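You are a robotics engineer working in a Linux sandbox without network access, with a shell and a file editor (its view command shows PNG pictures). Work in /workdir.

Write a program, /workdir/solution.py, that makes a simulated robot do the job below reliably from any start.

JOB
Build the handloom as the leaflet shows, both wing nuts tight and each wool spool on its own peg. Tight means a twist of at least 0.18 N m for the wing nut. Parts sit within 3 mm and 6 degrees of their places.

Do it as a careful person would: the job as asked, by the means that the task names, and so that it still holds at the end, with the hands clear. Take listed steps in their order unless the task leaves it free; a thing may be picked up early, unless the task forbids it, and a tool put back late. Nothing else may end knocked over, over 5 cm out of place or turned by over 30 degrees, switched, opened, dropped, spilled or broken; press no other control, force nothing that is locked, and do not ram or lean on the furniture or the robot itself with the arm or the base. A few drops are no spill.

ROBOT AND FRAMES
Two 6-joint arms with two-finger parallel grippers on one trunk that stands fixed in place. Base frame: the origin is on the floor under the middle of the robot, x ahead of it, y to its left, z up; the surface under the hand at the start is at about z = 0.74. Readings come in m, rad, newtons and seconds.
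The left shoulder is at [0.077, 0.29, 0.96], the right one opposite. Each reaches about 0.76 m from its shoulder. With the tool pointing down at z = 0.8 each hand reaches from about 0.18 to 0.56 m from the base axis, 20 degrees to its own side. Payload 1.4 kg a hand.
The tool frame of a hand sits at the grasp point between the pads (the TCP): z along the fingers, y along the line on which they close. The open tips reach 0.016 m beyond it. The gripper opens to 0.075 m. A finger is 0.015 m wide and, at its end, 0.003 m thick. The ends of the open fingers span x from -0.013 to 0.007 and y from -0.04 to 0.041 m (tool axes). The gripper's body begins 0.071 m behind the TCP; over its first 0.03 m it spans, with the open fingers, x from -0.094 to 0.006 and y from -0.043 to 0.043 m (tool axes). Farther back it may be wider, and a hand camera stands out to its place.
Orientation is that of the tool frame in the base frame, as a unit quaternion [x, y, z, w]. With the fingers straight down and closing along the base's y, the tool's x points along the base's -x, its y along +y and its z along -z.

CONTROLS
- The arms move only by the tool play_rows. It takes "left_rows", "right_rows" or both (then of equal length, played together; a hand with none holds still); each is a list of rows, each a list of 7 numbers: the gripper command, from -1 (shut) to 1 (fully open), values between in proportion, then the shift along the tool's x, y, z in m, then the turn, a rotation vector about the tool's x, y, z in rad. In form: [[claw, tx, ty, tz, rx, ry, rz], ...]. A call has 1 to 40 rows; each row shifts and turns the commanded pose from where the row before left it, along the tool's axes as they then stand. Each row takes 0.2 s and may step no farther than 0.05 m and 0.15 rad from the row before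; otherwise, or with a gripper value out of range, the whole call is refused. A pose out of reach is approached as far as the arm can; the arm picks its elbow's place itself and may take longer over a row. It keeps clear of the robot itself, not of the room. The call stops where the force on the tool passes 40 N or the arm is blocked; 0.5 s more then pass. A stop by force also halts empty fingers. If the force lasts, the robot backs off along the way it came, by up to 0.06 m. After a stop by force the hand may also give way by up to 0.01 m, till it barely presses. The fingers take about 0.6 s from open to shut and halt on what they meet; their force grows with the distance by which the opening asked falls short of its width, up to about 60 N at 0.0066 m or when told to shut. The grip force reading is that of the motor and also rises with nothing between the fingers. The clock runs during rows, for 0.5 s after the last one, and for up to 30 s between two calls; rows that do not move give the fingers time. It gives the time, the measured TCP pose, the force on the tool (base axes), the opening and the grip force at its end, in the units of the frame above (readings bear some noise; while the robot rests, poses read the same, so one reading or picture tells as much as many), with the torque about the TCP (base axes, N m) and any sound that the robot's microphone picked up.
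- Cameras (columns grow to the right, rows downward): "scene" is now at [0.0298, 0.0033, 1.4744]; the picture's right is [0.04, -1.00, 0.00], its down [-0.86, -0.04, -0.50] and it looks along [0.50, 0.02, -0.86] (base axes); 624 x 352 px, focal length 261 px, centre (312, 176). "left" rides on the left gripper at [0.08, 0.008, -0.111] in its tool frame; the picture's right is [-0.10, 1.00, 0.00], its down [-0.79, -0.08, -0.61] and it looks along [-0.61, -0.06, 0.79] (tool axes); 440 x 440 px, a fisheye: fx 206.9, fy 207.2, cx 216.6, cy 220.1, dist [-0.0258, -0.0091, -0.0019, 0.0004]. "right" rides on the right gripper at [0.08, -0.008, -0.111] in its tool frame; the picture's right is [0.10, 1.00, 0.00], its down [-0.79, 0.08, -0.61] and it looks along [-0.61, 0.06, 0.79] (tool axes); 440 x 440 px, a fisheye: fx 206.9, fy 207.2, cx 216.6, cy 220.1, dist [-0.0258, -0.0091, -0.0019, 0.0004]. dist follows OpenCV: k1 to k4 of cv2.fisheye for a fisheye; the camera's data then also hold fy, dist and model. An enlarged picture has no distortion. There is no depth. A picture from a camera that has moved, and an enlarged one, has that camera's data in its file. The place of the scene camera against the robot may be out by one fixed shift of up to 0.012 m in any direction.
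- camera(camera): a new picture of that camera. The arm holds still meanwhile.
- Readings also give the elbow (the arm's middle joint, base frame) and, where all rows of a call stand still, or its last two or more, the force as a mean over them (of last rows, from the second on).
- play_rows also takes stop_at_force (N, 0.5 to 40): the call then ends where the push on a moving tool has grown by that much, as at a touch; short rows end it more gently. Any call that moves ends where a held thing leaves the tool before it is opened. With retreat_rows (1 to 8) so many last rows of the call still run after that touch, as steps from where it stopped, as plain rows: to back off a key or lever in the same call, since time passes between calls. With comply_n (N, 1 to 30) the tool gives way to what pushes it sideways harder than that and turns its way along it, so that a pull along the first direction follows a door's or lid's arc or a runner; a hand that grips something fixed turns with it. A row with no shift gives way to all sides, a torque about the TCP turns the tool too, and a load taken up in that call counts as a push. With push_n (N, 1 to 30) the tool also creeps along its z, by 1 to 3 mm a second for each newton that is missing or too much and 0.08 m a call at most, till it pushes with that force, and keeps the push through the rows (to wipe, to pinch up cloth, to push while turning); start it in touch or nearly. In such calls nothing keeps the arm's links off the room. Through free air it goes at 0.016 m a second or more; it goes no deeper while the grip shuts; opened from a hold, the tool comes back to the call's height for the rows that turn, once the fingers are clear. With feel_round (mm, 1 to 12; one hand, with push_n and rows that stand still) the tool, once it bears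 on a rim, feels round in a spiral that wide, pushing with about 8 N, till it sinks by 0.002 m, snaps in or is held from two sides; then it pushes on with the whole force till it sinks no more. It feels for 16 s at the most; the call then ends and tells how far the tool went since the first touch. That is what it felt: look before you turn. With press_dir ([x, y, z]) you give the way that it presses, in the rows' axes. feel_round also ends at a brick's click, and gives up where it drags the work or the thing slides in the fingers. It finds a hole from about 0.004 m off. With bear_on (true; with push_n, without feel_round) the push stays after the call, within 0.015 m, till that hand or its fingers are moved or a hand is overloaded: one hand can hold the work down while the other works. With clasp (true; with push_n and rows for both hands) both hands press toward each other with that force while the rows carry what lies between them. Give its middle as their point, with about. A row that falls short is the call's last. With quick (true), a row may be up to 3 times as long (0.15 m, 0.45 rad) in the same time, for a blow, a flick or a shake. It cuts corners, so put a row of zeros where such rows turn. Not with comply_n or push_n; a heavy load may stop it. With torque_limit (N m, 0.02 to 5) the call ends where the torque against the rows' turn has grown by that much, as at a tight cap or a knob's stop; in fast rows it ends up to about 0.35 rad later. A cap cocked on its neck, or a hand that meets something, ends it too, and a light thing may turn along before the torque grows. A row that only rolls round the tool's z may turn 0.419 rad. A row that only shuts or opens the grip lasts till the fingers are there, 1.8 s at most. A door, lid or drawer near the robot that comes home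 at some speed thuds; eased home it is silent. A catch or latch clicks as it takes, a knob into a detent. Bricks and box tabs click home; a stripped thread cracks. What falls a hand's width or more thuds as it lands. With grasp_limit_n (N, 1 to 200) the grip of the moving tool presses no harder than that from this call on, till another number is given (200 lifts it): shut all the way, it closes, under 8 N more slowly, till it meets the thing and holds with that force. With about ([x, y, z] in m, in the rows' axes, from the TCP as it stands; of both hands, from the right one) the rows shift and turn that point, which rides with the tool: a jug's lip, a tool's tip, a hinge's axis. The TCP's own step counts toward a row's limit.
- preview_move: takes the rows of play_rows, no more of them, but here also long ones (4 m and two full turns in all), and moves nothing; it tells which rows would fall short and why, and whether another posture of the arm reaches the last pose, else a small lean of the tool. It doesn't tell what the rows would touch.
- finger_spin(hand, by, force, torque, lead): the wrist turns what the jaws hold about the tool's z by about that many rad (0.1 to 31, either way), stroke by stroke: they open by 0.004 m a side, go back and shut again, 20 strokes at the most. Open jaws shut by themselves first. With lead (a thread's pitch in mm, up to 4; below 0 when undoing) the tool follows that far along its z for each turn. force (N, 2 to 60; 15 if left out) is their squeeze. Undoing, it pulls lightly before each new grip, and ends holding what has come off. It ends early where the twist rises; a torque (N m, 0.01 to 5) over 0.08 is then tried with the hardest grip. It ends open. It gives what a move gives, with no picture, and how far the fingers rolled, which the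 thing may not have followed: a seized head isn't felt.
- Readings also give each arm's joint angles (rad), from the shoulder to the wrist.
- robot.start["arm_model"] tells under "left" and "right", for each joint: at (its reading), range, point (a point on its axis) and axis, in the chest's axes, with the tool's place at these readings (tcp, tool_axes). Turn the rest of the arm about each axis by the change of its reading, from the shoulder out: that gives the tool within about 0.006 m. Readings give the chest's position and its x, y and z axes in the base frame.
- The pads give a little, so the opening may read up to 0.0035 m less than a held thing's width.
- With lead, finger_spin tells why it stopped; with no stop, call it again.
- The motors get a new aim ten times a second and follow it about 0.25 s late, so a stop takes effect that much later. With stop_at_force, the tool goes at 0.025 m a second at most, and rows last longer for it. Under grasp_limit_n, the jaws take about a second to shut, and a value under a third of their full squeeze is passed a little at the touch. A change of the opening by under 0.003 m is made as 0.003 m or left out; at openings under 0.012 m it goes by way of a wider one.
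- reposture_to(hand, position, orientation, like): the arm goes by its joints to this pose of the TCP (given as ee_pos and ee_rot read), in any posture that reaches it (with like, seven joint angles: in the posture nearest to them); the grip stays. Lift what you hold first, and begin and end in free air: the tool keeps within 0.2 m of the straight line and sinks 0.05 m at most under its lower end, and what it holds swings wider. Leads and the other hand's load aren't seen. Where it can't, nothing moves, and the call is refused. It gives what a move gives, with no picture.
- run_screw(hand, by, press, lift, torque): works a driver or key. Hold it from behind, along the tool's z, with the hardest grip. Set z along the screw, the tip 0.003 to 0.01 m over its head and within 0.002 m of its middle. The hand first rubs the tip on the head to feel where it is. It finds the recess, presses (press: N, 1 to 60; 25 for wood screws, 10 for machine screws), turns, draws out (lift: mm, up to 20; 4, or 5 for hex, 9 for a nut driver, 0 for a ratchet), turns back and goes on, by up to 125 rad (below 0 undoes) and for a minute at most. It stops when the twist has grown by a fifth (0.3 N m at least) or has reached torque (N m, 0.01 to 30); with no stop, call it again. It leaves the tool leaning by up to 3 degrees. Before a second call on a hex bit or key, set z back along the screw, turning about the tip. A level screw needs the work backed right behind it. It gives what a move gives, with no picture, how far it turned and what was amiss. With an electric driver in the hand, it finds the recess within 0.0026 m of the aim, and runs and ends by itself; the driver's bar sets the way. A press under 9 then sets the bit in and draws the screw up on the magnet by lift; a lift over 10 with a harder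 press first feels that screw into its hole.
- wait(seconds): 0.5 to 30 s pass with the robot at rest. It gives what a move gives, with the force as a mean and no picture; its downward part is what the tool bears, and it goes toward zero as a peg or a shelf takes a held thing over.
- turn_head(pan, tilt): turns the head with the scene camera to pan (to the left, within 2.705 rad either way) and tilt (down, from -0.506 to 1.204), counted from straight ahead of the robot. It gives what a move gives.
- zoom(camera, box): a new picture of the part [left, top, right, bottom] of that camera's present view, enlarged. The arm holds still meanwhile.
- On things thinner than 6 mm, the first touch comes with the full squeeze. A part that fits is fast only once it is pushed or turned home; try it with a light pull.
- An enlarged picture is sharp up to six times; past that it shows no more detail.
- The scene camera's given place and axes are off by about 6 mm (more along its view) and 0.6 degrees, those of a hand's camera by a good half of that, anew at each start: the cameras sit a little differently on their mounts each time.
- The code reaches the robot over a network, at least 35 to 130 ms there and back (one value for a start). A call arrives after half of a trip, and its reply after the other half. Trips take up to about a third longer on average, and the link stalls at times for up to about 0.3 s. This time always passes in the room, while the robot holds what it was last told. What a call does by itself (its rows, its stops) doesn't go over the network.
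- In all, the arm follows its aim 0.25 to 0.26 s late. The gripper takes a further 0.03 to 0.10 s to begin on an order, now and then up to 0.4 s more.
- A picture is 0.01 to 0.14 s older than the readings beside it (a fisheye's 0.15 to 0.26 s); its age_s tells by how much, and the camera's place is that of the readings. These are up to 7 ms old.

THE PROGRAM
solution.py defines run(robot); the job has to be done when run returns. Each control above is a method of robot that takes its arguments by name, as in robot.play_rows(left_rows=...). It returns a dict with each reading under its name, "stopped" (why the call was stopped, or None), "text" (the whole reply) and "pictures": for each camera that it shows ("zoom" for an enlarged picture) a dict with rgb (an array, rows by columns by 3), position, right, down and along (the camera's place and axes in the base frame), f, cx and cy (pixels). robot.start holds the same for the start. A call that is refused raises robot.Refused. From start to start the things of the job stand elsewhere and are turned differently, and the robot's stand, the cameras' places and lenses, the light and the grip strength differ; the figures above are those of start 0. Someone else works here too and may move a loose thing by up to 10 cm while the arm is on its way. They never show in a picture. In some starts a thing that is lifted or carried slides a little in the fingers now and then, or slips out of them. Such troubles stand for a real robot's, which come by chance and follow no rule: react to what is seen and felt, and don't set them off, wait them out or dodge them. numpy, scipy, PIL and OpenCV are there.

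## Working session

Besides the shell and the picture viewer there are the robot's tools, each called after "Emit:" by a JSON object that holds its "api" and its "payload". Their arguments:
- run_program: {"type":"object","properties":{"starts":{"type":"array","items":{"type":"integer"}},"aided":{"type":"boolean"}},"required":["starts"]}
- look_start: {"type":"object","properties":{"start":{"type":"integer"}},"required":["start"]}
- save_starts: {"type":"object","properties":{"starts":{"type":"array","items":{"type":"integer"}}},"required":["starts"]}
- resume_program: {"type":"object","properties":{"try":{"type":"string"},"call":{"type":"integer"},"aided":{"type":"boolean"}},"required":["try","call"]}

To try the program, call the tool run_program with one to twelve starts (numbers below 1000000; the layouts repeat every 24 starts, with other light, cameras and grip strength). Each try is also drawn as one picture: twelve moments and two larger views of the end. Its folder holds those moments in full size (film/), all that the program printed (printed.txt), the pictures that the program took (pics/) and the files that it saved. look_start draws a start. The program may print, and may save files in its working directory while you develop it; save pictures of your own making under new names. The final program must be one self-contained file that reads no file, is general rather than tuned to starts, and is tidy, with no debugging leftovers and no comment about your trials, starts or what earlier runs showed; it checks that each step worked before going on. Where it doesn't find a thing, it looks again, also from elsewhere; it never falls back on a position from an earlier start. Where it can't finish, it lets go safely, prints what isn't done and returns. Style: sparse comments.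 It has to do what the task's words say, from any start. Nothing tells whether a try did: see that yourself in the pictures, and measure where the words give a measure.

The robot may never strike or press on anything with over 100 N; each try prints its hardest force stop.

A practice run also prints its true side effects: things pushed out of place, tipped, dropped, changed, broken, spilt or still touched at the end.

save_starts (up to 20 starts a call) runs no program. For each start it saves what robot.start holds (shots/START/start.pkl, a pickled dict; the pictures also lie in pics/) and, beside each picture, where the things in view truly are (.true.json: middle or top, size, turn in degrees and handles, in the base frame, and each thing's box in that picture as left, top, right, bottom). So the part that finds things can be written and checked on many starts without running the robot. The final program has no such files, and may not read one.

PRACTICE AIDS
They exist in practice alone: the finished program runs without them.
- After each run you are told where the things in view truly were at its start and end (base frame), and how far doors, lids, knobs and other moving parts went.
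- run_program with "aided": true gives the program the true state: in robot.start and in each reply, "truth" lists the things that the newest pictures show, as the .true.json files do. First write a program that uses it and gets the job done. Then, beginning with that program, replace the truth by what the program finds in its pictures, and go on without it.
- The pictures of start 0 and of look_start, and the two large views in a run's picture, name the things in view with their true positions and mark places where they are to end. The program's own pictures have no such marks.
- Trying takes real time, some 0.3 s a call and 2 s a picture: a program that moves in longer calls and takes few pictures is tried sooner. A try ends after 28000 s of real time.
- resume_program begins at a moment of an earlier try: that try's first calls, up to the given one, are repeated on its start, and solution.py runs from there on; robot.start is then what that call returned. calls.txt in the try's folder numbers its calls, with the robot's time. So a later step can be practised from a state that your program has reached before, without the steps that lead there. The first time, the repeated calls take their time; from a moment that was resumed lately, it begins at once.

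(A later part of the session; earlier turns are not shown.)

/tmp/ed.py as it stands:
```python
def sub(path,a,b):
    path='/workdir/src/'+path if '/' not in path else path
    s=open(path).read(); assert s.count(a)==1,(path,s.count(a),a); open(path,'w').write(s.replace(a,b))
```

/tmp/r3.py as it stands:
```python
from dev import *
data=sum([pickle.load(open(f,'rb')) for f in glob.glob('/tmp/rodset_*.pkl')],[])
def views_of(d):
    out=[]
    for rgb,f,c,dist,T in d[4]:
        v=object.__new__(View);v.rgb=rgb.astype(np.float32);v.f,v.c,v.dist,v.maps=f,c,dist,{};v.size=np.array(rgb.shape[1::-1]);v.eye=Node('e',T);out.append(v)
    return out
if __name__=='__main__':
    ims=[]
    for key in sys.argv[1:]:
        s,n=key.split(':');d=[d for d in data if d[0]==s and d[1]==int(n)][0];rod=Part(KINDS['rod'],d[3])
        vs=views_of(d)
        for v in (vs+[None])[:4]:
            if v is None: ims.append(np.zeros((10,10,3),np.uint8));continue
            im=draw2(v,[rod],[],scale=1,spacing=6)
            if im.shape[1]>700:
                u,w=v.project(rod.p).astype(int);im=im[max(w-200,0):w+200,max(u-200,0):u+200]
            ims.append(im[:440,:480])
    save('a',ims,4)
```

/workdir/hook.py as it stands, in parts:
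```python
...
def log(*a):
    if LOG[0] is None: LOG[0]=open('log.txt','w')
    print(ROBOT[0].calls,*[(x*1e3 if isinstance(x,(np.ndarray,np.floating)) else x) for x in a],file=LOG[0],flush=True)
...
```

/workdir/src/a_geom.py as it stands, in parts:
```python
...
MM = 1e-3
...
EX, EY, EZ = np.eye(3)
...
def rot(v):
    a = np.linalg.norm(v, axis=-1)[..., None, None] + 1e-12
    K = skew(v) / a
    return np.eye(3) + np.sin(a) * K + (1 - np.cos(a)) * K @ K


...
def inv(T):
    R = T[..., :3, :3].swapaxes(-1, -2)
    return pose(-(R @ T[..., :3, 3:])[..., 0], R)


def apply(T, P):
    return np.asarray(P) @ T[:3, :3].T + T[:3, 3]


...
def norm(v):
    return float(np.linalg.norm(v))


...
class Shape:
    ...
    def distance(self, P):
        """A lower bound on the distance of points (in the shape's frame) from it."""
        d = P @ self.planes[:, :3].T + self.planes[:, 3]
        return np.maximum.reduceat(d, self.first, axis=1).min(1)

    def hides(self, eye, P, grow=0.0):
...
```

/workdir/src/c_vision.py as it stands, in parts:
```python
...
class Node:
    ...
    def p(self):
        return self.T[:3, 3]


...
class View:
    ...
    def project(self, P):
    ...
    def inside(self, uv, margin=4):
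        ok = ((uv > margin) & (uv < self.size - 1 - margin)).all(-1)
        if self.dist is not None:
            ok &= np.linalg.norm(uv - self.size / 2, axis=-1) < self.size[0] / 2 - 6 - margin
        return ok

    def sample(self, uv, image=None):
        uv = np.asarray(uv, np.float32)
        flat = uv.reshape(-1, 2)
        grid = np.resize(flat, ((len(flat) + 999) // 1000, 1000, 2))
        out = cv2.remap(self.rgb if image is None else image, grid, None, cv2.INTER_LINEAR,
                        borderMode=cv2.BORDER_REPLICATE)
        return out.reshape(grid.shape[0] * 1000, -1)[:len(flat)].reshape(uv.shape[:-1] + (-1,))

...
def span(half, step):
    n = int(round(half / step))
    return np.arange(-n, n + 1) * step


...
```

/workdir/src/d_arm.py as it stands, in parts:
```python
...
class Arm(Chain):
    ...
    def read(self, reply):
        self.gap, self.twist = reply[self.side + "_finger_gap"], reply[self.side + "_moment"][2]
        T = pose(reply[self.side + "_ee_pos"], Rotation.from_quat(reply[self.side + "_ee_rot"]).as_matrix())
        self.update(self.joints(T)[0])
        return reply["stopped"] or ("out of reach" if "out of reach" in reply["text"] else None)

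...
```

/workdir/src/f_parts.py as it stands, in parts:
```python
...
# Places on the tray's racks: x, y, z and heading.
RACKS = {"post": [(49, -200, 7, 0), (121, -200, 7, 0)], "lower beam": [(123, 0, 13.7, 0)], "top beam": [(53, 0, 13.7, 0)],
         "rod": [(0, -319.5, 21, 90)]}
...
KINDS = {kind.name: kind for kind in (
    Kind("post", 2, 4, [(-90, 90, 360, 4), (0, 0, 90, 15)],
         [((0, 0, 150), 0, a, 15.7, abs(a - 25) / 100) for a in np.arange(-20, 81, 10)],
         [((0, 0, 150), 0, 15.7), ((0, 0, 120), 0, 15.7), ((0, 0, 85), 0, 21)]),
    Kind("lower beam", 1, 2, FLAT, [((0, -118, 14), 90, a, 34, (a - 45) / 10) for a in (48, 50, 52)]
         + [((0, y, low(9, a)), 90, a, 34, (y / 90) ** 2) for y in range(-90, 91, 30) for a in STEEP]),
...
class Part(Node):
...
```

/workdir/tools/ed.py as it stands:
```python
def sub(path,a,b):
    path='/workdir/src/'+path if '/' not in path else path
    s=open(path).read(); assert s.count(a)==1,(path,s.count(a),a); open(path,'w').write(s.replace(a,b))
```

```bash
cd /workdir; cat > /tmp/r5.py <<'E'
exec(open('/tmp/r3.py').read().split("if __name__")[0])
from scipy.ndimage import uniform_filter1d
def end_scores(view, rod, end, shifts, blockers):
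    eye, y = apply(inv(rod.T), view.eye.p), end * (rod.shape.half[1] + shifts)
    facing = np.outer(np.sign(end * (y - eye[1])), eye * [1, 0, 1]) / np.hypot(eye[0], eye[2])
    P = apply(rod.T, np.outer(y, EY) + 6 * MM * np.array([facing @ rot(EY * a) for a in (-0.5, 0, 0.5)]))
    uv = view.project(P)
    seen = view.inside(uv[1], 1) & (abs(y - eye[1]) < 1.5 * np.hypot(eye[0], eye[2]))
    for node in blockers:
        back = inv(node.T)
        if node.shape.distance(apply(back, [view.eye.p])) > node.shape.grow:
            seen &= ~node.shape.hides(apply(back, view.eye.p), apply(back, P[1]), node.shape.grow)
    body = seen & (shifts < -0.005)
    if body.sum() < 20:
        return 0 * shifts
    shade = np.log(view.sample(uv) + 10).mean(0)
    off = shade - np.median(shade[body], axis=0)
    level = off.mean(1)
    like = np.exp(-((off - level[:, None]) ** 2).sum(1) / 0.12 ** 2 - (level / 0.7) ** 4)
    def mean(x, a, b):
        return np.mean([np.roll(x, -k) for k in range(a, b)], 0)
    step = np.linalg.norm(np.roll(shade, -3, 0) - np.roll(shade, 3, 0), axis=1)
    return np.tanh(step / 0.6) * mean(like * seen, -32, -2) * mean((1 - like) * seen, 2, 14) * (mean(seen, -4, 7) > 0.99)
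shifts=span(0.22,0.5*MM)
if __name__=='__main__':
  for d in data:
    if sys.argv[1:] and not any(d[2].startswith(a) for a in sys.argv[1:]): continue
    rod=Part(KINDS['rod'],d[3]);vs=views_of(d);txt='';tot=0
    for i,v in enumerate(vs):
        for end in(-1,1):
            sc=end_scores(v,rod,end,shifts,d[5])[::end]*(abs(shifts)<0.1);tot=tot+gaussian_filter1d(sc,1.5)
            if sc.max()>0.15: txt+=' %d%s %.2f@%.1f'%(i,'-+'[end>0],sc.max(),shifts[sc.argmax()]*1e3)
    b=shifts[tot.argmax()]
    print(d[0],d[1],d[2],'%.2f@%.1f next %.2f'%(tot.max(),b*1e3,tot[abs(shifts-b)>4*MM].max()),'y %.1f'%(apply(inv(d[6]),apply(rod.T,b*EY))[1]*1e3) if rod.p[2]>0.83 else '','|',txt)
E
./py /tmp/r5.py over held seat
```

```text
17 426 held 0.91@1.0 next 0.59  |  2- 0.62@1.5 2+ 0.59@5.5
17 431 held 0.01@-53.5 next 0.00 y 40.9 | 
17 436 held 0.01@-58.5 next 0.00 y 39.3 | 
17 441 held 0.00@-59.0 next 0.00 y 39.8 | 
17 446 held 0.01@-59.5 next 0.00 y 40.2 | 
17 451 held 0.00@-59.0 next 0.00 y 41.6 | 
17 457 seat 0.36@-4.0 next 0.06 y -13.3 |  0+ 0.47@-1.0
19 444 held 0.75@-4.5 next 0.47  |  0+ 0.59@-1.0 2+ 0.71@-4.5
19 450 held 0.27@-0.5 next 0.03 y 0.5 |  0+ 0.33@-1.0
19 455 held 0.34@-0.5 next 0.03 y 0.2 |  0+ 0.40@-1.0
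19 460 held 0.43@-0.5 next 0.02 y 1.1 |  0+ 0.49@-1.0
19 465 held 0.54@-0.5 next 0.04 y 1.6 |  0+ 0.62@-1.0
19 470 held 0.55@-0.5 next 0.04 y 0.8 |  0+ 0.63@-1.0
19 475 held 0.56@-0.5 next 0.04 y -0.6 |  0+ 0.64@-1.0
19 481 seat 2.31@0.0 next 1.15 y 0.0 |  0- 0.60@-1.0 0+ 0.86@0.5 1- 0.41@-3.5 1+ 0.87@-1.0
22 485 held 1.20@-4.0 next 0.21  |  0+ 0.75@-4.5 2+ 0.69@-3.5
22 491 held 0.80@-4.0 next 0.03 y -3.4 |  0+ 0.89@-4.5
22 496 held 0.63@-3.5 next 0.05 y -2.0 |  0+ 0.71@-3.5
22 501 held 0.81@-3.5 next 0.02 y -0.6 |  0+ 0.90@-3.5
22 506 held 0.83@-3.5 next 0.03 y 0.0 |  0+ 0.93@-3.5
22 512 seat 2.20@0.0 next 0.94 y 0.5 |  0- 0.57@-1.5 0+ 0.76@0.0 1- 0.31@-1.0 1+ 0.82@0.0
14 343 held 0.76@0.5 next 0.17  |  2+ 0.82@0.0
14 348 held 0.00@-60.5 next 0.00 y 33.7 | 
14 353 held 0.00@-59.5 next 0.00 y 32.4 | 
14 358 held 0.00@-59.5 next 0.00 y 33.1 | 
14 363 held 0.00@-60.0 next 0.00 y 34.3 | 
14 368 held 0.00@-50.0 next 0.00 y 34.8 | 
14 373 held 0.01@-49.5 next 0.00 y 34.3 | 
14 378 held 0.01@-50.0 next 0.00 y 33.5 | 
14 384 seat 0.02@10.5 next 0.01 y -10.5 | 
1 414 held 0.67@0.0 next 0.43  |  2+ 0.73@0.0
1 419 held 0.02@76.0 next 0.01 y -80.4 | 
1 424 held 0.01@47.0 next 0.01 y -49.4 | 
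1 429 held 0.01@77.0 next 0.01 y -77.7 | 
1 434 held 0.01@75.5 next 0.01 y -76.9 | 
1 439 held 0.01@-45.5 next 0.01 y 45.5 | 
1 444 held 0.01@-45.5 next 0.01 y 45.4 | 
1 449 held 0.01@45.0 next 0.01 y -46.2 | 
1 455 seat 2.61@-0.5 next 1.23 y -0.7 |  0- 0.63@-1.5 0+ 0.88@-0.5 1- 0.41@-2.0 1+ 0.91@0.5
6 394 held 1.53@0.5 next 0.49  |  2- 0.99@0.5 2+ 0.80@0.5
6 399 held 0.05@-4.0 next 0.02 y 4.4 | 
6 404 held 0.02@-4.5 next 0.02 y 3.2 | 
6 409 held 0.03@-4.5 next 0.02 y 2.3 | 
6 414 held 0.05@-4.0 next 0.02 y 2.0 | 
6 419 held 0.03@-4.5 next 0.02 y 2.6 | 
6 424 held 0.03@-4.5 next 0.00 y 3.5 | 
6 429 held 0.04@-4.5 next 0.00 y 3.4 | 
6 435 seat 1.14@0.0 next 0.77 y -0.8 |  0+ 0.63@0.0 1+ 0.62@0.0
9 408 held 1.21@0.0 next 0.28  |  0+ 0.73@-0.5 2+ 0.70@1.0
9 414 held 0.85@2.0 next 0.18 y -6.2 |  0+ 0.91@1.5 1+ 0.18@-1.5
9 419 held 0.45@5.5 next 0.43 y -8.0 |  0+ 0.55@5.0 1+ 0.19@-1.0
9 424 held 0.63@0.0 next 0.11 y -0.1 |  0+ 0.62@1.0 1+ 0.26@-0.5
9 429 held 0.45@5.5 next 0.43 y -6.1 |  0+ 0.56@5.0
9 434 held 0.44@0.0 next 0.41 y -0.7 |  0+ 0.48@4.5 1+ 0.19@-1.0
9 439 held 0.46@5.0 next 0.44 y -6.9 |  0+ 0.54@4.5 1+ 0.17@-1.0
9 444 held 0.76@0.0 next 0.06 y -1.7 |  0+ 0.71@0.5 1+ 0.32@-1.0
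9 449 held 0.98@0.0 next 0.19 y 0.1 |  0+ 0.94@0.5 1+ 0.38@-0.5
9 455 seat 2.35@-0.5 next 0.83 y 0.5 |  0- 0.52@-1.5 0+ 0.81@0.0 1- 0.43@-2.0 1+ 0.85@0.0
10 333 held 1.22@-0.5 next 0.71  |  2- 0.62@0.0 2+ 0.68@-0.5
10 338 held 0.01@-15.0 next 0.00 y 14.0 | 
10 343 held 0.01@-15.0 next 0.00 y 10.9 | 
10 348 held 0.01@-15.0 next 0.00 y 11.2 | 
10 353 held 0.01@-15.0 next 0.00 y 10.7 | 
10 358 held 0.02@3.5 next 0.01 y -8.1 | 
10 363 held 0.06@2.5 next 0.01 y -7.5 | 
10 368 held 0.13@2.0 next 0.03 y -7.8 |  3- 0.18@0.5
10 374 seat 1.71@5.0 next 0.84 y -5.3 |  0+ 0.89@4.0 1+ 0.89@4.0 2- 0.51@11.5
11 424 held 0.98@-0.5 next 0.45  |  0+ 0.31@-1.0 2- 0.25@0.5 2+ 0.70@0.0
11 430 held 0.20@-1.5 next 0.01 y -1.0 |  0+ 0.33@-1.0
11 435 held 0.15@-0.5 next 0.01 y -1.5 |  0+ 0.21@0.0
11 440 held 0.21@-0.5 next 0.01 y -0.7 |  0+ 0.30@0.0
11 445 held 0.17@-1.5 next 0.01 y 0.1 |  0+ 0.29@-1.0
11 450 held 0.21@-1.0 next 0.01 y 0.2 |  0+ 0.31@-0.5
11 455 held 0.15@-0.5 next 0.01 y 0.6 |  0+ 0.22@0.0
11 460 held 0.14@-0.5 next 0.01 y 0.6 |  0+ 0.20@0.0
11 465 held 0.18@-0.5 next 0.01 y 0.5 |  0+ 0.26@0.0
11 471 seat 2.21@0.0 next 0.92 y 0.0 |  0- 0.55@-2.0 0+ 0.82@0.0 1- 0.24@-2.0 1+ 0.87@0.0
15 356 held 0.73@-6.5 next 0.44  |  0+ 0.50@-1.5 2+ 0.71@-6.5
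15 361 held 0.62@-1.0 next 0.02 y -0.8 |  0+ 0.71@-1.0
15 366 held 0.41@0.0 next 0.02 y -2.2 |  0+ 0.46@-0.5
15 371 held 0.48@0.0 next 0.02 y -0.6 |  0+ 0.53@0.0
15 376 held 0.53@0.0 next 0.02 y -1.0 |  0+ 0.60@-0.5
15 381 held 0.49@0.0 next 0.01 y -0.5 |  0+ 0.54@-0.5
15 386 held 0.47@0.0 next 0.02 y -0.8 |  0+ 0.53@0.0
15 392 seat 2.40@0.5 next 1.13 y -0.5 |  0- 0.50@-0.5 0+ 0.84@0.5 1- 0.41@-1.5 1+ 0.88@0.0
23 352 held 1.55@-1.0 next 0.55  |  0+ 0.41@-1.0 2- 0.80@-1.0 2+ 0.71@0.5
23 358 held 0.48@-1.0 next 0.03 y 1.8 |  0+ 0.58@-1.5
23 363 held 0.39@-1.0 next 0.03 y -1.4 |  0+ 0.48@-1.0
23 368 held 0.41@-0.5 next 0.03 y 0.0 |  0+ 0.49@-1.0
23 373 held 0.31@-1.0 next 0.03 y -0.5 |  0+ 0.40@-1.0
23 378 held 0.35@-1.0 next 0.02 y -0.8 |  0+ 0.43@-1.0
23 383 held 0.36@-0.5 next 0.02 y -0.5 |  0+ 0.44@-1.0
23 388 held 0.46@-1.0 next 0.03 y -0.4 |  0+ 0.56@-1.5
23 393 held 0.47@11.5 next 0.03 y -0.2 |  0+ 0.56@11.0
23 399 seat 2.63@-1.5 next 1.14 y -0.5 |  0- 0.56@-2.0 0+ 0.85@-1.5 1- 0.61@-2.0 1+ 0.86@-1.0
1 10 over035 1.23@0.5 next 0.89  |  0- 0.84@1.5 0+ 0.92@-3.5
1 1313 over035 1.52@0.0 next 0.26 y -0.1 |  0- 0.82@0.0 0+ 0.85@0.0
10 10 over035 1.35@-0.5 next 0.74  |  0- 0.84@0.0 0+ 0.97@-3.5
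10 1535 over035 1.50@0.0 next 0.10 y -0.4 |  0- 0.84@0.5 0+ 0.83@-0.5
11 10 over035 1.19@-0.5 next 0.85  |  0- 0.84@0.0 0+ 0.88@-5.0
11 1606 over035 1.50@0.0 next 0.06 y 3.7 |  0- 0.80@0.5 0+ 0.86@-0.5
14 10 over035 1.44@-10.5 next 0.51  |  0- 0.86@-9.5 0+ 0.95@-12.0
15 10 over035 1.25@-0.5 next 0.82  |  0- 0.87@0.0 0+ 0.82@-5.0
15 1442 over035 1.57@0.0 next 0.15 y 0.1 |  0- 0.84@0.5 0+ 0.85@0.0
17 10 over035 1.44@-0.5 next 0.63  |  0- 0.75@-1.5 0+ 0.97@0.5
17 1296 over035 0.92@-7.5 next 0.57 y -15.0 |  0- 0.74@-7.5 0+ 0.59@-3.0
19 10 over035 1.20@-0.5 next 0.92  |  0- 0.89@0.0 0+ 0.93@-5.5
19 1391 over035 1.57@0.0 next 0.08 y 6.2 |  0- 0.83@0.5 0+ 0.88@-0.5
22 10 over035 0.18@-0.5 next 0.11  |  0- 0.19@-0.5
22 1401 over035 1.52@-0.5 next 0.07 y 3.8 |  0- 0.83@0.0 0+ 0.84@-1.0
23 10 over035 1.43@-0.5 next 0.32  |  0- 0.87@0.0 0+ 0.84@-1.5
23 1428 over035 0.87@0.0 next 0.52 y 0.0 |  0- 0.82@0.5 0+ 0.58@10.5
6 10 over035 1.46@-1.0 next 0.36  |  0- 0.86@-0.5 0+ 0.87@-2.0
6 1364 over035 0.93@2.0 next 0.64 y 2.6 |  0- 0.83@2.5 0+ 0.67@9.0
9 10 over035 1.27@0.0 next 0.83  |  0- 0.85@0.0 0+ 0.85@-3.5
9 1388 over035 1.56@0.0 next 0.10 y 4.3 |  0- 0.84@0.5 0+ 0.86@-0.5
12 10 over036 1.63@0.0 next 0.60  |  0- 0.84@0.0 0+ 0.96@1.0
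13 10 over036 1.01@-0.5 next 0.85  |  0- 0.83@0.0 0+ 0.89@-6.0
13 180 over036 1.23@-0.5 next 0.82  |  0- 0.84@-0.5 0+ 0.86@-4.0
16 10 over036 1.30@1.0 next 0.58  |  0- 0.85@0.0 0+ 0.97@3.0
18 10 over036 1.31@-0.5 next 0.68  |  0- 0.81@-0.5 0+ 0.92@-3.5
18 176 over036 1.53@0.0 next 0.51  |  0- 0.90@-0.5 0+ 0.82@1.0
2 10 over036 1.17@-0.5 next 0.83  |  0- 0.83@0.0 0+ 0.87@-4.5
2 184 over036 1.21@-0.5 next 0.89  |  0- 0.80@0.0 0+ 0.89@-5.0
20 10 over036 1.71@-0.5 next 0.60  |  0- 0.87@0.0 0+ 0.97@-0.5
20 195 over036 0.67@-0.5 next 0.18  |  0- 0.74@-0.5 0+ 0.19@64.5
21 10 over036 1.65@-0.5 next 0.57  |  0- 0.79@-0.5 0+ 0.96@-0.5
21 184 over036 1.21@-0.5 next 0.96  |  0- 0.83@0.0 0+ 0.95@-5.0
3 10 over036 1.33@0.0 next 0.88  |  0- 0.90@0.0 0+ 0.98@-3.0
3 199 over036 1.34@-0.5 next 1.00  |  0- 0.91@0.0 0+ 0.98@-5.0
4 10 over036 1.31@-4.5 next 0.56  |  0- 0.85@-5.5 0+ 0.88@-3.0
4 184 over036 1.27@-0.5 next 0.70  |  0- 0.87@0.0 0+ 0.70@-5.0
5 10 over036 1.46@-1.0 next 0.97  |  0- 0.83@-0.5 0+ 0.99@-5.0
5 176 over036 1.42@-0.5 next 0.97  |  0- 0.85@0.0 0+ 0.99@-4.5
7 10 over036 1.37@-0.5 next 0.50  |  0- 0.79@-0.5 0+ 0.91@-2.5
7 180 over036 1.25@-1.0 next 0.79  |  0- 0.81@0.0 0+ 0.91@-4.5
8 10 over036 1.25@-4.5 next 0.95  |  0- 0.88@-4.0 0+ 0.96@-9.0
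8 175 over036 1.41@-13.0 next 1.23  |  0- 0.94@-12.0 0+ 0.97@-17.0
```

```bash
cd /workdir; ./py /tmp/r3.py 9:419 9:424 14:384
```

```text
(no output)
```

View /workdir/v/a.png

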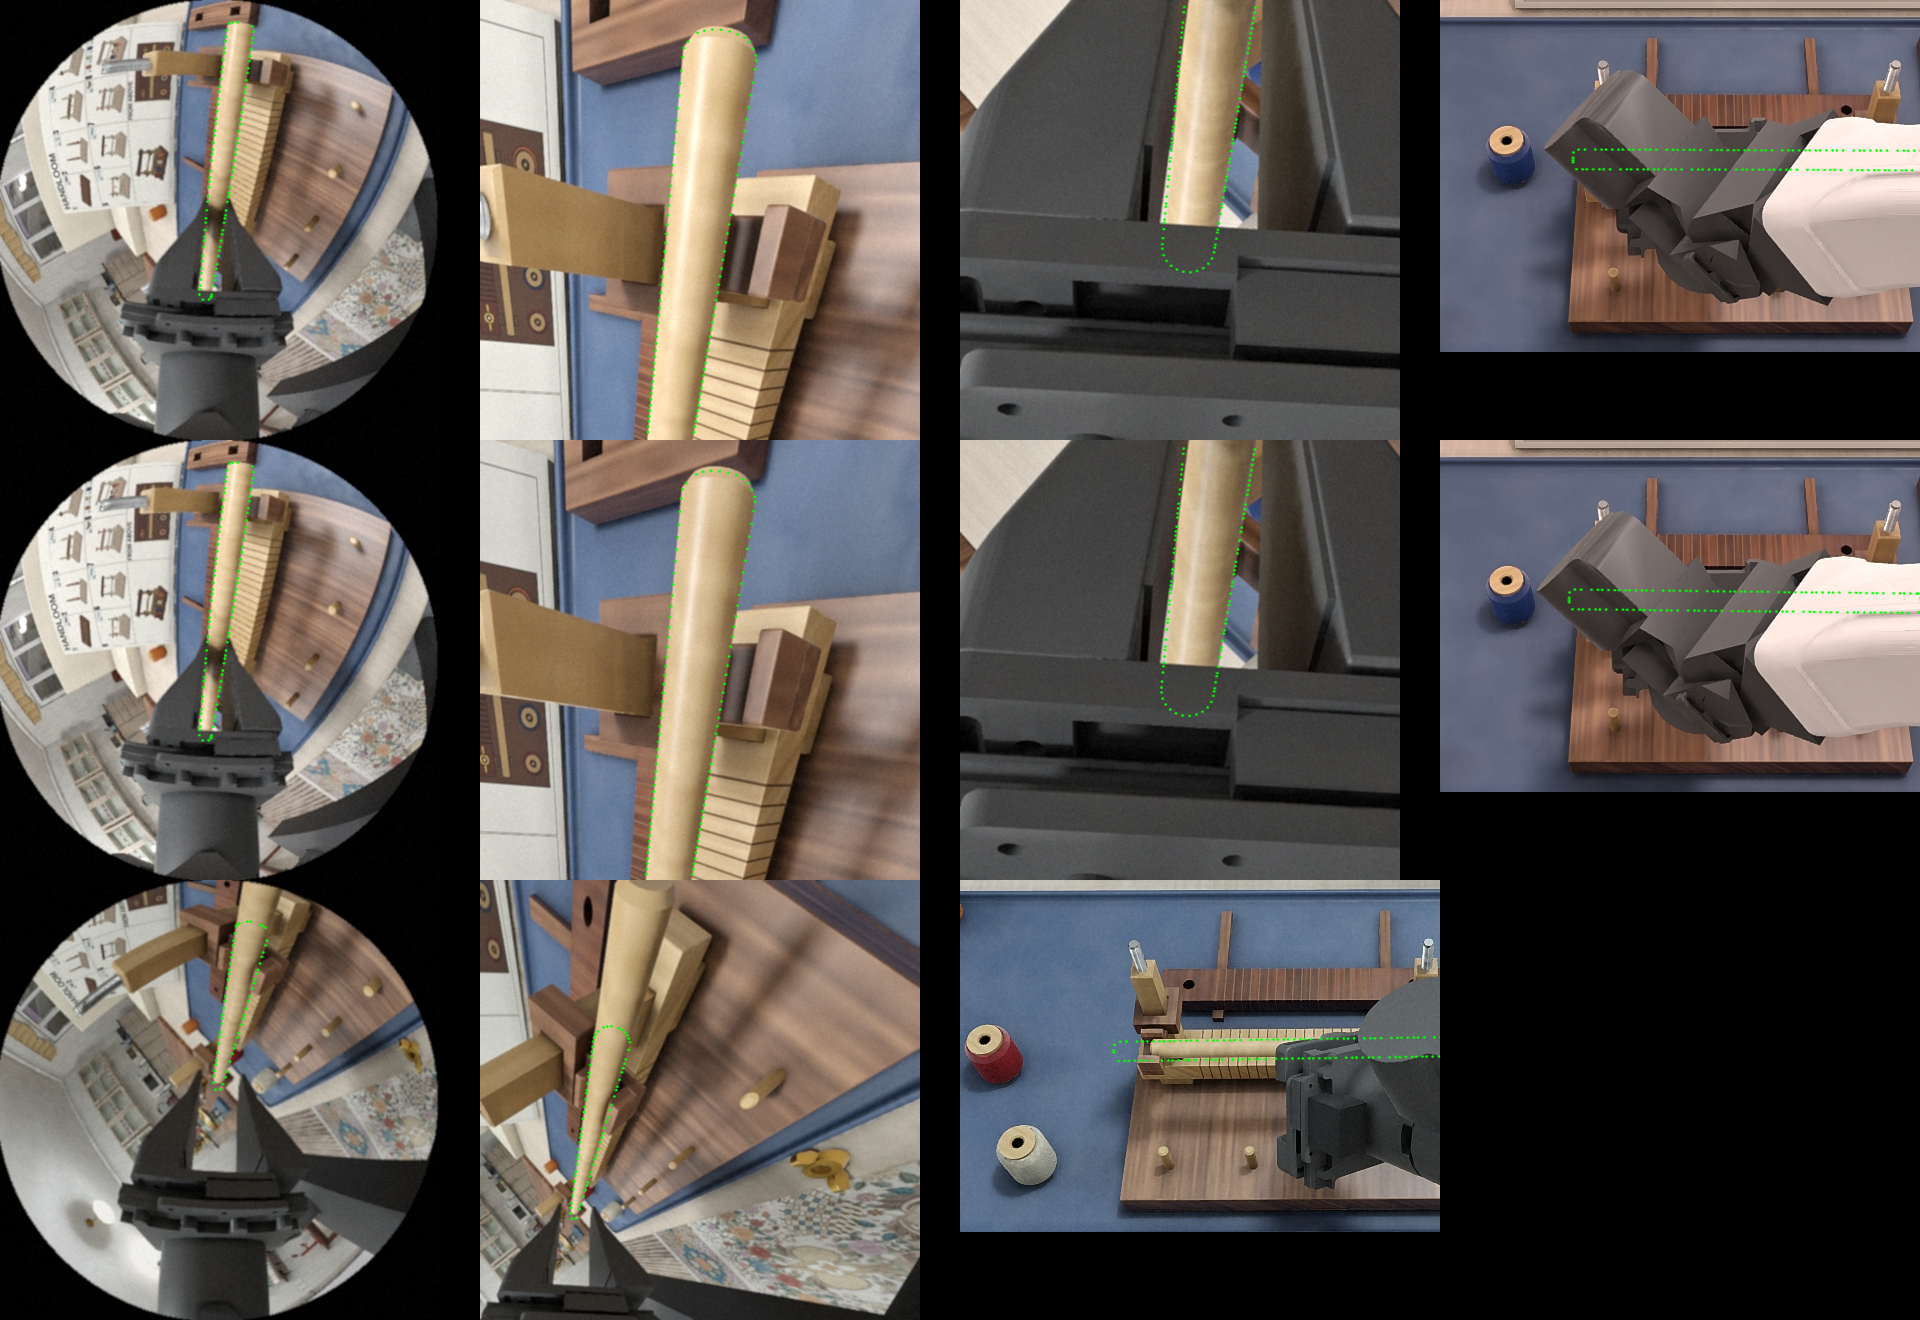

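```bash
cd /workdir; cat > /tmp/r5.py <<'E'
exec(open('/tmp/r3.py').read().split("if __name__")[0])
def end_scores(view, rod, end, shifts, blockers):
    eye, y = apply(inv(rod.T), view.eye.p), end * (rod.shape.half[1] + shifts)
    away = np.hypot(eye[0], eye[2])
    P = apply(rod.T, np.outer(y, EY) + 6 * MM / away * (eye * [1, 0, 1] @ rot(np.outer([-0.5, 0, 0.5], EY)))[:, None])
    uv = view.project(P)
    seen = view.inside(uv[1], 1) & (abs(y - eye[1]) < 1.5 * away)
    for node in blockers:
        there, back = apply(inv(node.T), view.eye.p), apply(inv(node.T), P[1])
        if node.shape.distance(there[None]) > node.shape.grow:
            seen &= ~node.shape.hides(there, back + (back - there) * (node.name == "lower beam") * (shifts[:,None]>-1), node.shape.grow)
    body = seen & (shifts < -0.005)
    if body.sum() < 20:
        return 0 * shifts
    shade = np.log(view.sample(uv) + 10).mean(0)
    off = shade - np.median(shade[body], axis=0)
    level = off.mean(1)
    like = np.exp(-((off - level[:, None]) ** 2).sum(1) / 0.15 ** 2 - (level / 0.4) ** 4)
    def mean(x, a, b):
        return np.mean([np.roll(x, -k) for k in range(a, b)], 0)
    step = np.linalg.norm(np.roll(shade, -2, 0) - np.roll(shade, 2, 0), axis=1)
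    return np.tanh(step / 0.5) * mean(like * seen, -24, -2) * mean((1 - like) * seen, 2, 14) * (mean(seen, -4, 7) > 0.99)*(end*(y-eye[1])>-0.1*away)
shifts=span(0.22,0.5*MM)
if __name__=='__main__':
  for d in data:
    if sys.argv[1:] and not any(d[2].startswith(a) for a in sys.argv[1:]): continue
    rod=Part(KINDS['rod'],d[3]);vs=views_of(d);txt='';tot=0
    for i,v in enumerate(vs):
        for end in(-1,1):
            sc=end_scores(v,rod,end,shifts,[b for b in d[5] if not(b.name=='lower beam' and BEAM)])[::end]*(abs(shifts)<0.1);tot=tot+gaussian_filter1d(sc,1.5)
            if sc.max()>0.15: txt+=' %d%s %.2f@%.1f'%(i,'-+'[end>0],sc.max(),shifts[sc.argmax()]*1e3)
    b=shifts[tot.argmax()]
    if tot.max()>0.1 or d[2]!='held': print(d[0],d[1],d[2],'%.2f@%.1f next %.2f'%(tot.max(),b*1e3,tot[abs(shifts-b)>4*MM].max()),'y %.1f'%(apply(inv(d[6]),apply(rod.T,b*EY))[1]*1e3) if rod.p[2]>0.83 else '','|',txt)
E
sed -i 's/^shifts=span/BEAM=1;shifts=span/' /tmp/r5.py; ./py /tmp/r5.py over held seat | grep -v " 10 over036\|^19 4[56]\|^11 4[3-6]\|^23 3[678]\|^15 3[678]"
```

```text
17 426 held 0.48@1.0 next 0.19  |  2- 0.52@1.5
17 457 seat 0.00@77.5 next 0.00 y -94.8 | 
19 444 held 0.46@-0.5 next 0.06  |  0+ 0.59@-0.5
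19 470 held 0.52@-0.5 next 0.03 y 0.8 |  0+ 0.65@-0.5
19 475 held 0.53@-0.5 next 0.03 y -0.6 |  0+ 0.65@-0.5
19 481 seat 2.08@0.0 next 0.95 y 0.0 |  0- 0.53@-1.0 0+ 0.87@0.5 1- 0.35@-3.5 1+ 0.91@-0.5
22 485 held 0.67@-4.5 next 0.08  |  0+ 0.84@-4.5
22 491 held 0.80@-4.0 next 0.02 y -3.4 |  0+ 0.94@-4.5
22 496 held 0.76@-3.5 next 0.05 y -2.0 |  0+ 0.91@-3.5
22 501 held 0.83@-3.5 next 0.02 y -0.6 |  0+ 0.96@-3.5
22 506 held 0.84@-3.5 next 0.03 y 0.0 |  0+ 0.97@-3.5
22 512 seat 2.02@0.0 next 0.76 y 0.5 |  0- 0.51@-1.5 0+ 0.78@0.0 1- 0.26@-1.5 1+ 0.84@0.0
14 384 seat 0.00@83.5 next 0.00 y -83.5 | 
1 455 seat 2.40@-0.5 next 1.07 y -0.7 |  0- 0.57@-1.5 0+ 0.89@0.0 1- 0.37@-2.5 1+ 0.92@0.0
6 394 held 0.90@-0.5 next 0.36  |  2- 0.99@0.0
6 435 seat 0.00@-220.0 next 0.00 y 219.2 | 
9 408 held 0.72@0.0 next 0.11  |  0+ 0.84@-0.5
9 414 held 0.84@2.0 next 0.14 y -6.2 |  0+ 0.94@2.0 1+ 0.24@-1.0
9 419 held 0.59@0.0 next 0.40 y -2.5 |  0+ 0.61@0.0 1+ 0.30@-0.5
9 424 held 0.89@0.0 next 0.12 y -0.1 |  0+ 0.92@0.5 1+ 0.39@-0.5
9 429 held 0.57@0.5 next 0.40 y -1.1 |  0+ 0.65@0.5 1+ 0.18@-0.5
9 434 held 0.58@0.0 next 0.43 y -0.7 |  0+ 0.60@0.0 1+ 0.29@-0.5
9 439 held 0.58@0.0 next 0.45 y -1.9 |  0+ 0.61@0.5 1+ 0.30@-0.5
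9 444 held 0.94@0.0 next 0.09 y -1.7 |  0+ 0.96@0.5 1+ 0.40@-0.5
9 449 held 0.97@0.5 next 0.14 y -0.4 |  0+ 0.98@0.5 1+ 0.40@-0.5
9 455 seat 2.12@0.0 next 0.60 y 0.0 |  0- 0.46@-1.5 0+ 0.80@0.0 1- 0.36@-2.0 1+ 0.89@0.0
10 333 held 0.30@-0.5 next 0.13  |  2- 0.33@0.0
10 368 held 0.10@2.0 next 0.02 y -7.8 | 
10 374 seat 0.49@12.0 next 0.05 y -12.3 |  2- 0.63@12.5
11 424 held 0.38@-0.5 next 0.19  |  0+ 0.29@-0.5 2- 0.37@1.0
11 471 seat 2.00@0.0 next 0.89 y 0.0 |  0- 0.47@-1.5 0+ 0.81@0.0 1- 0.21@-2.0 1+ 0.89@0.0
15 356 held 0.41@-1.0 next 0.10  |  0+ 0.50@-1.0
15 392 seat 2.19@0.5 next 1.02 y -0.5 |  0- 0.43@-1.0 0+ 0.83@0.5 1- 0.35@-1.0 1+ 0.90@0.5
23 352 held 0.99@-1.0 next 0.35  |  0+ 0.40@-1.0 2- 0.80@-1.0
23 358 held 0.45@-1.0 next 0.02 y 1.8 |  0+ 0.60@-1.5
23 393 held 0.42@11.5 next 0.03 y -0.2 |  0+ 0.57@11.5
23 399 seat 2.40@-1.0 next 0.85 y -1.0 |  0- 0.49@-2.0 0+ 0.88@-1.5 1- 0.55@-2.5 1+ 0.91@-1.5
1 10 over035 0.74@1.0 next 0.09  |  0- 0.83@1.5
1 1313 over035 1.46@0.0 next 0.20 y -0.1 |  0- 0.82@0.0 0+ 0.89@0.0
10 10 over035 0.73@-0.5 next 0.10  |  0- 0.85@0.0
10 1535 over035 1.43@0.0 next 0.08 y -0.4 |  0- 0.84@0.0 0+ 0.82@-0.5
11 10 over035 0.73@0.0 next 0.06  |  0- 0.84@0.0
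11 1606 over035 1.43@0.0 next 0.05 y 3.7 |  0- 0.81@0.0 0+ 0.86@0.0
14 10 over035 0.76@-9.5 next 0.05  |  0- 0.89@-9.5
15 10 over035 0.77@-0.5 next 0.06  |  0- 0.89@-0.5
15 1442 over035 1.52@0.0 next 0.10 y 0.1 |  0- 0.89@0.0 0+ 0.84@0.0
17 10 over035 0.66@-1.5 next 0.05  |  0- 0.77@-1.5
17 1296 over035 0.87@-7.5 next 0.52 y -15.0 |  0- 0.75@-7.5 0+ 0.57@-3.0
19 10 over035 0.78@0.0 next 0.05  |  0- 0.89@0.0
19 1391 over035 1.50@0.0 next 0.07 y 6.2 |  0- 0.84@0.5 0+ 0.91@-0.5
22 10 over035 0.25@-0.5 next 0.03  |  0- 0.29@-0.5
22 1401 over035 1.45@-0.5 next 0.05 y 3.8 |  0- 0.86@0.0 0+ 0.86@-0.5
23 10 over035 0.76@-0.5 next 0.08  |  0- 0.89@0.0
23 1428 over035 0.93@0.0 next 0.33 y 0.0 |  0- 0.87@0.0 0+ 0.42@3.0
6 10 over035 0.77@-0.5 next 0.09  |  0- 0.87@-0.5
6 1364 over035 1.05@1.5 next 0.47 y 2.1 |  0- 0.88@2.0 0+ 0.55@9.0
9 10 over035 0.74@0.0 next 0.06  |  0- 0.85@0.0
9 1388 over035 1.50@0.0 next 0.08 y 4.3 |  0- 0.87@0.0 0+ 0.88@-0.5
13 180 over036 0.73@-0.5 next 0.43  |  0- 0.82@0.0
18 176 over036 0.81@-0.5 next 0.28  |  0- 0.89@-0.5
2 184 over036 0.72@0.0 next 0.06  |  0- 0.84@0.0
20 195 over036 0.66@-0.5 next 0.08  |  0- 0.77@-0.5
21 184 over036 0.72@-0.5 next 0.08  |  0- 0.84@0.0
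3 199 over036 0.79@0.0 next 0.06  |  0- 0.90@0.0
4 184 over036 0.77@0.0 next 0.05  |  0- 0.89@0.0
5 176 over036 0.75@0.0 next 0.08  |  0- 0.88@0.0
7 180 over036 0.70@0.0 next 0.07  |  0- 0.79@0.0
8 175 over036 0.87@-12.0 next 0.33  |  0- 0.94@-12.0
```

```bash
cd /workdir; python3 - <<'E'
exec(open('/tmp/ed.py').read())
sub('/tmp/r5.py',"""            seen &= ~node.shape.hides(there, back + (back - there) * (node.name == "lower beam") * (shifts[:,None]>-1), node.shape.grow)
""","""            seen &= ~node.shape.hides(there, back, node.shape.grow)
            if node.name == "lower beam": plain = ~node.shape.hides(there, 2 * back - there)
""")
sub('/tmp/r5.py',"(mean(seen, -4, 7) > 0.99)","(mean(seen & plain, -4, 7) > 0.99)")
sub('/tmp/r5.py',"    uv = view.project(P)\n","    uv = view.project(P);plain=True\n")
sub('/tmp/r5.py',"BEAM=1","BEAM=0")
E
./py /tmp/r5.py over035 seat | grep -v " 10 over03"; ./py /tmp/r3.py 10:374 6:435 17:457
```

```text
17 457 seat 0.00@-96.0 next 0.00 y 78.7 | 
19 481 seat 2.08@0.0 next 0.95 y 0.0 |  0- 0.53@-1.0 0+ 0.87@0.5 1- 0.35@-3.5 1+ 0.91@-0.5
22 512 seat 2.02@0.0 next 0.76 y 0.5 |  0- 0.51@-1.5 0+ 0.78@0.0 1- 0.26@-1.5 1+ 0.84@0.0
14 384 seat 0.00@-220.0 next 0.00 y 220.0 | 
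1 455 seat 2.40@-0.5 next 1.07 y -0.7 |  0- 0.57@-1.5 0+ 0.89@0.0 1- 0.37@-2.5 1+ 0.92@0.0
6 435 seat 0.00@-220.0 next 0.00 y 219.2 | 
9 455 seat 2.12@0.0 next 0.60 y 0.0 |  0- 0.46@-1.5 0+ 0.80@0.0 1- 0.36@-2.0 1+ 0.89@0.0
10 374 seat 0.37@11.0 next 0.00 y -11.3 |  2- 0.57@12.0
11 471 seat 2.00@0.0 next 0.89 y 0.0 |  0- 0.47@-1.5 0+ 0.81@0.0 1- 0.21@-2.0 1+ 0.89@0.0
15 392 seat 2.19@0.5 next 1.02 y -0.5 |  0- 0.43@-1.0 0+ 0.83@0.5 1- 0.35@-1.0 1+ 0.90@0.5
23 399 seat 2.40@-1.0 next 0.85 y -1.0 |  0- 0.49@-2.0 0+ 0.88@-1.5 1- 0.55@-2.5 1+ 0.91@-1.5
1 1313 over035 1.46@0.0 next 0.20 y -0.1 |  0- 0.82@0.0 0+ 0.89@0.0
10 1535 over035 1.43@0.0 next 0.08 y -0.4 |  0- 0.84@0.0 0+ 0.82@-0.5
11 1606 over035 1.43@0.0 next 0.05 y 3.7 |  0- 0.81@0.0 0+ 0.86@0.0
15 1442 over035 1.52@0.0 next 0.10 y 0.1 |  0- 0.89@0.0 0+ 0.84@0.0
17 1296 over035 0.64@-7.5 next 0.46 y -15.0 |  0- 0.75@-7.5 0+ 0.57@-3.0
19 1391 over035 1.50@0.0 next 0.07 y 6.2 |  0- 0.84@0.5 0+ 0.91@-0.5
22 1401 over035 1.45@-0.5 next 0.05 y 3.8 |  0- 0.86@0.0 0+ 0.86@-0.5
23 1428 over035 0.73@0.0 next 0.33 y 0.0 |  0- 0.87@0.0 0+ 0.39@10.5
6 1364 over035 0.76@2.0 next 0.47 y 2.6 |  0- 0.88@2.0 0+ 0.55@9.0
9 1388 over035 1.50@0.0 next 0.08 y 4.3 |  0- 0.87@0.0 0+ 0.88@-0.5
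```

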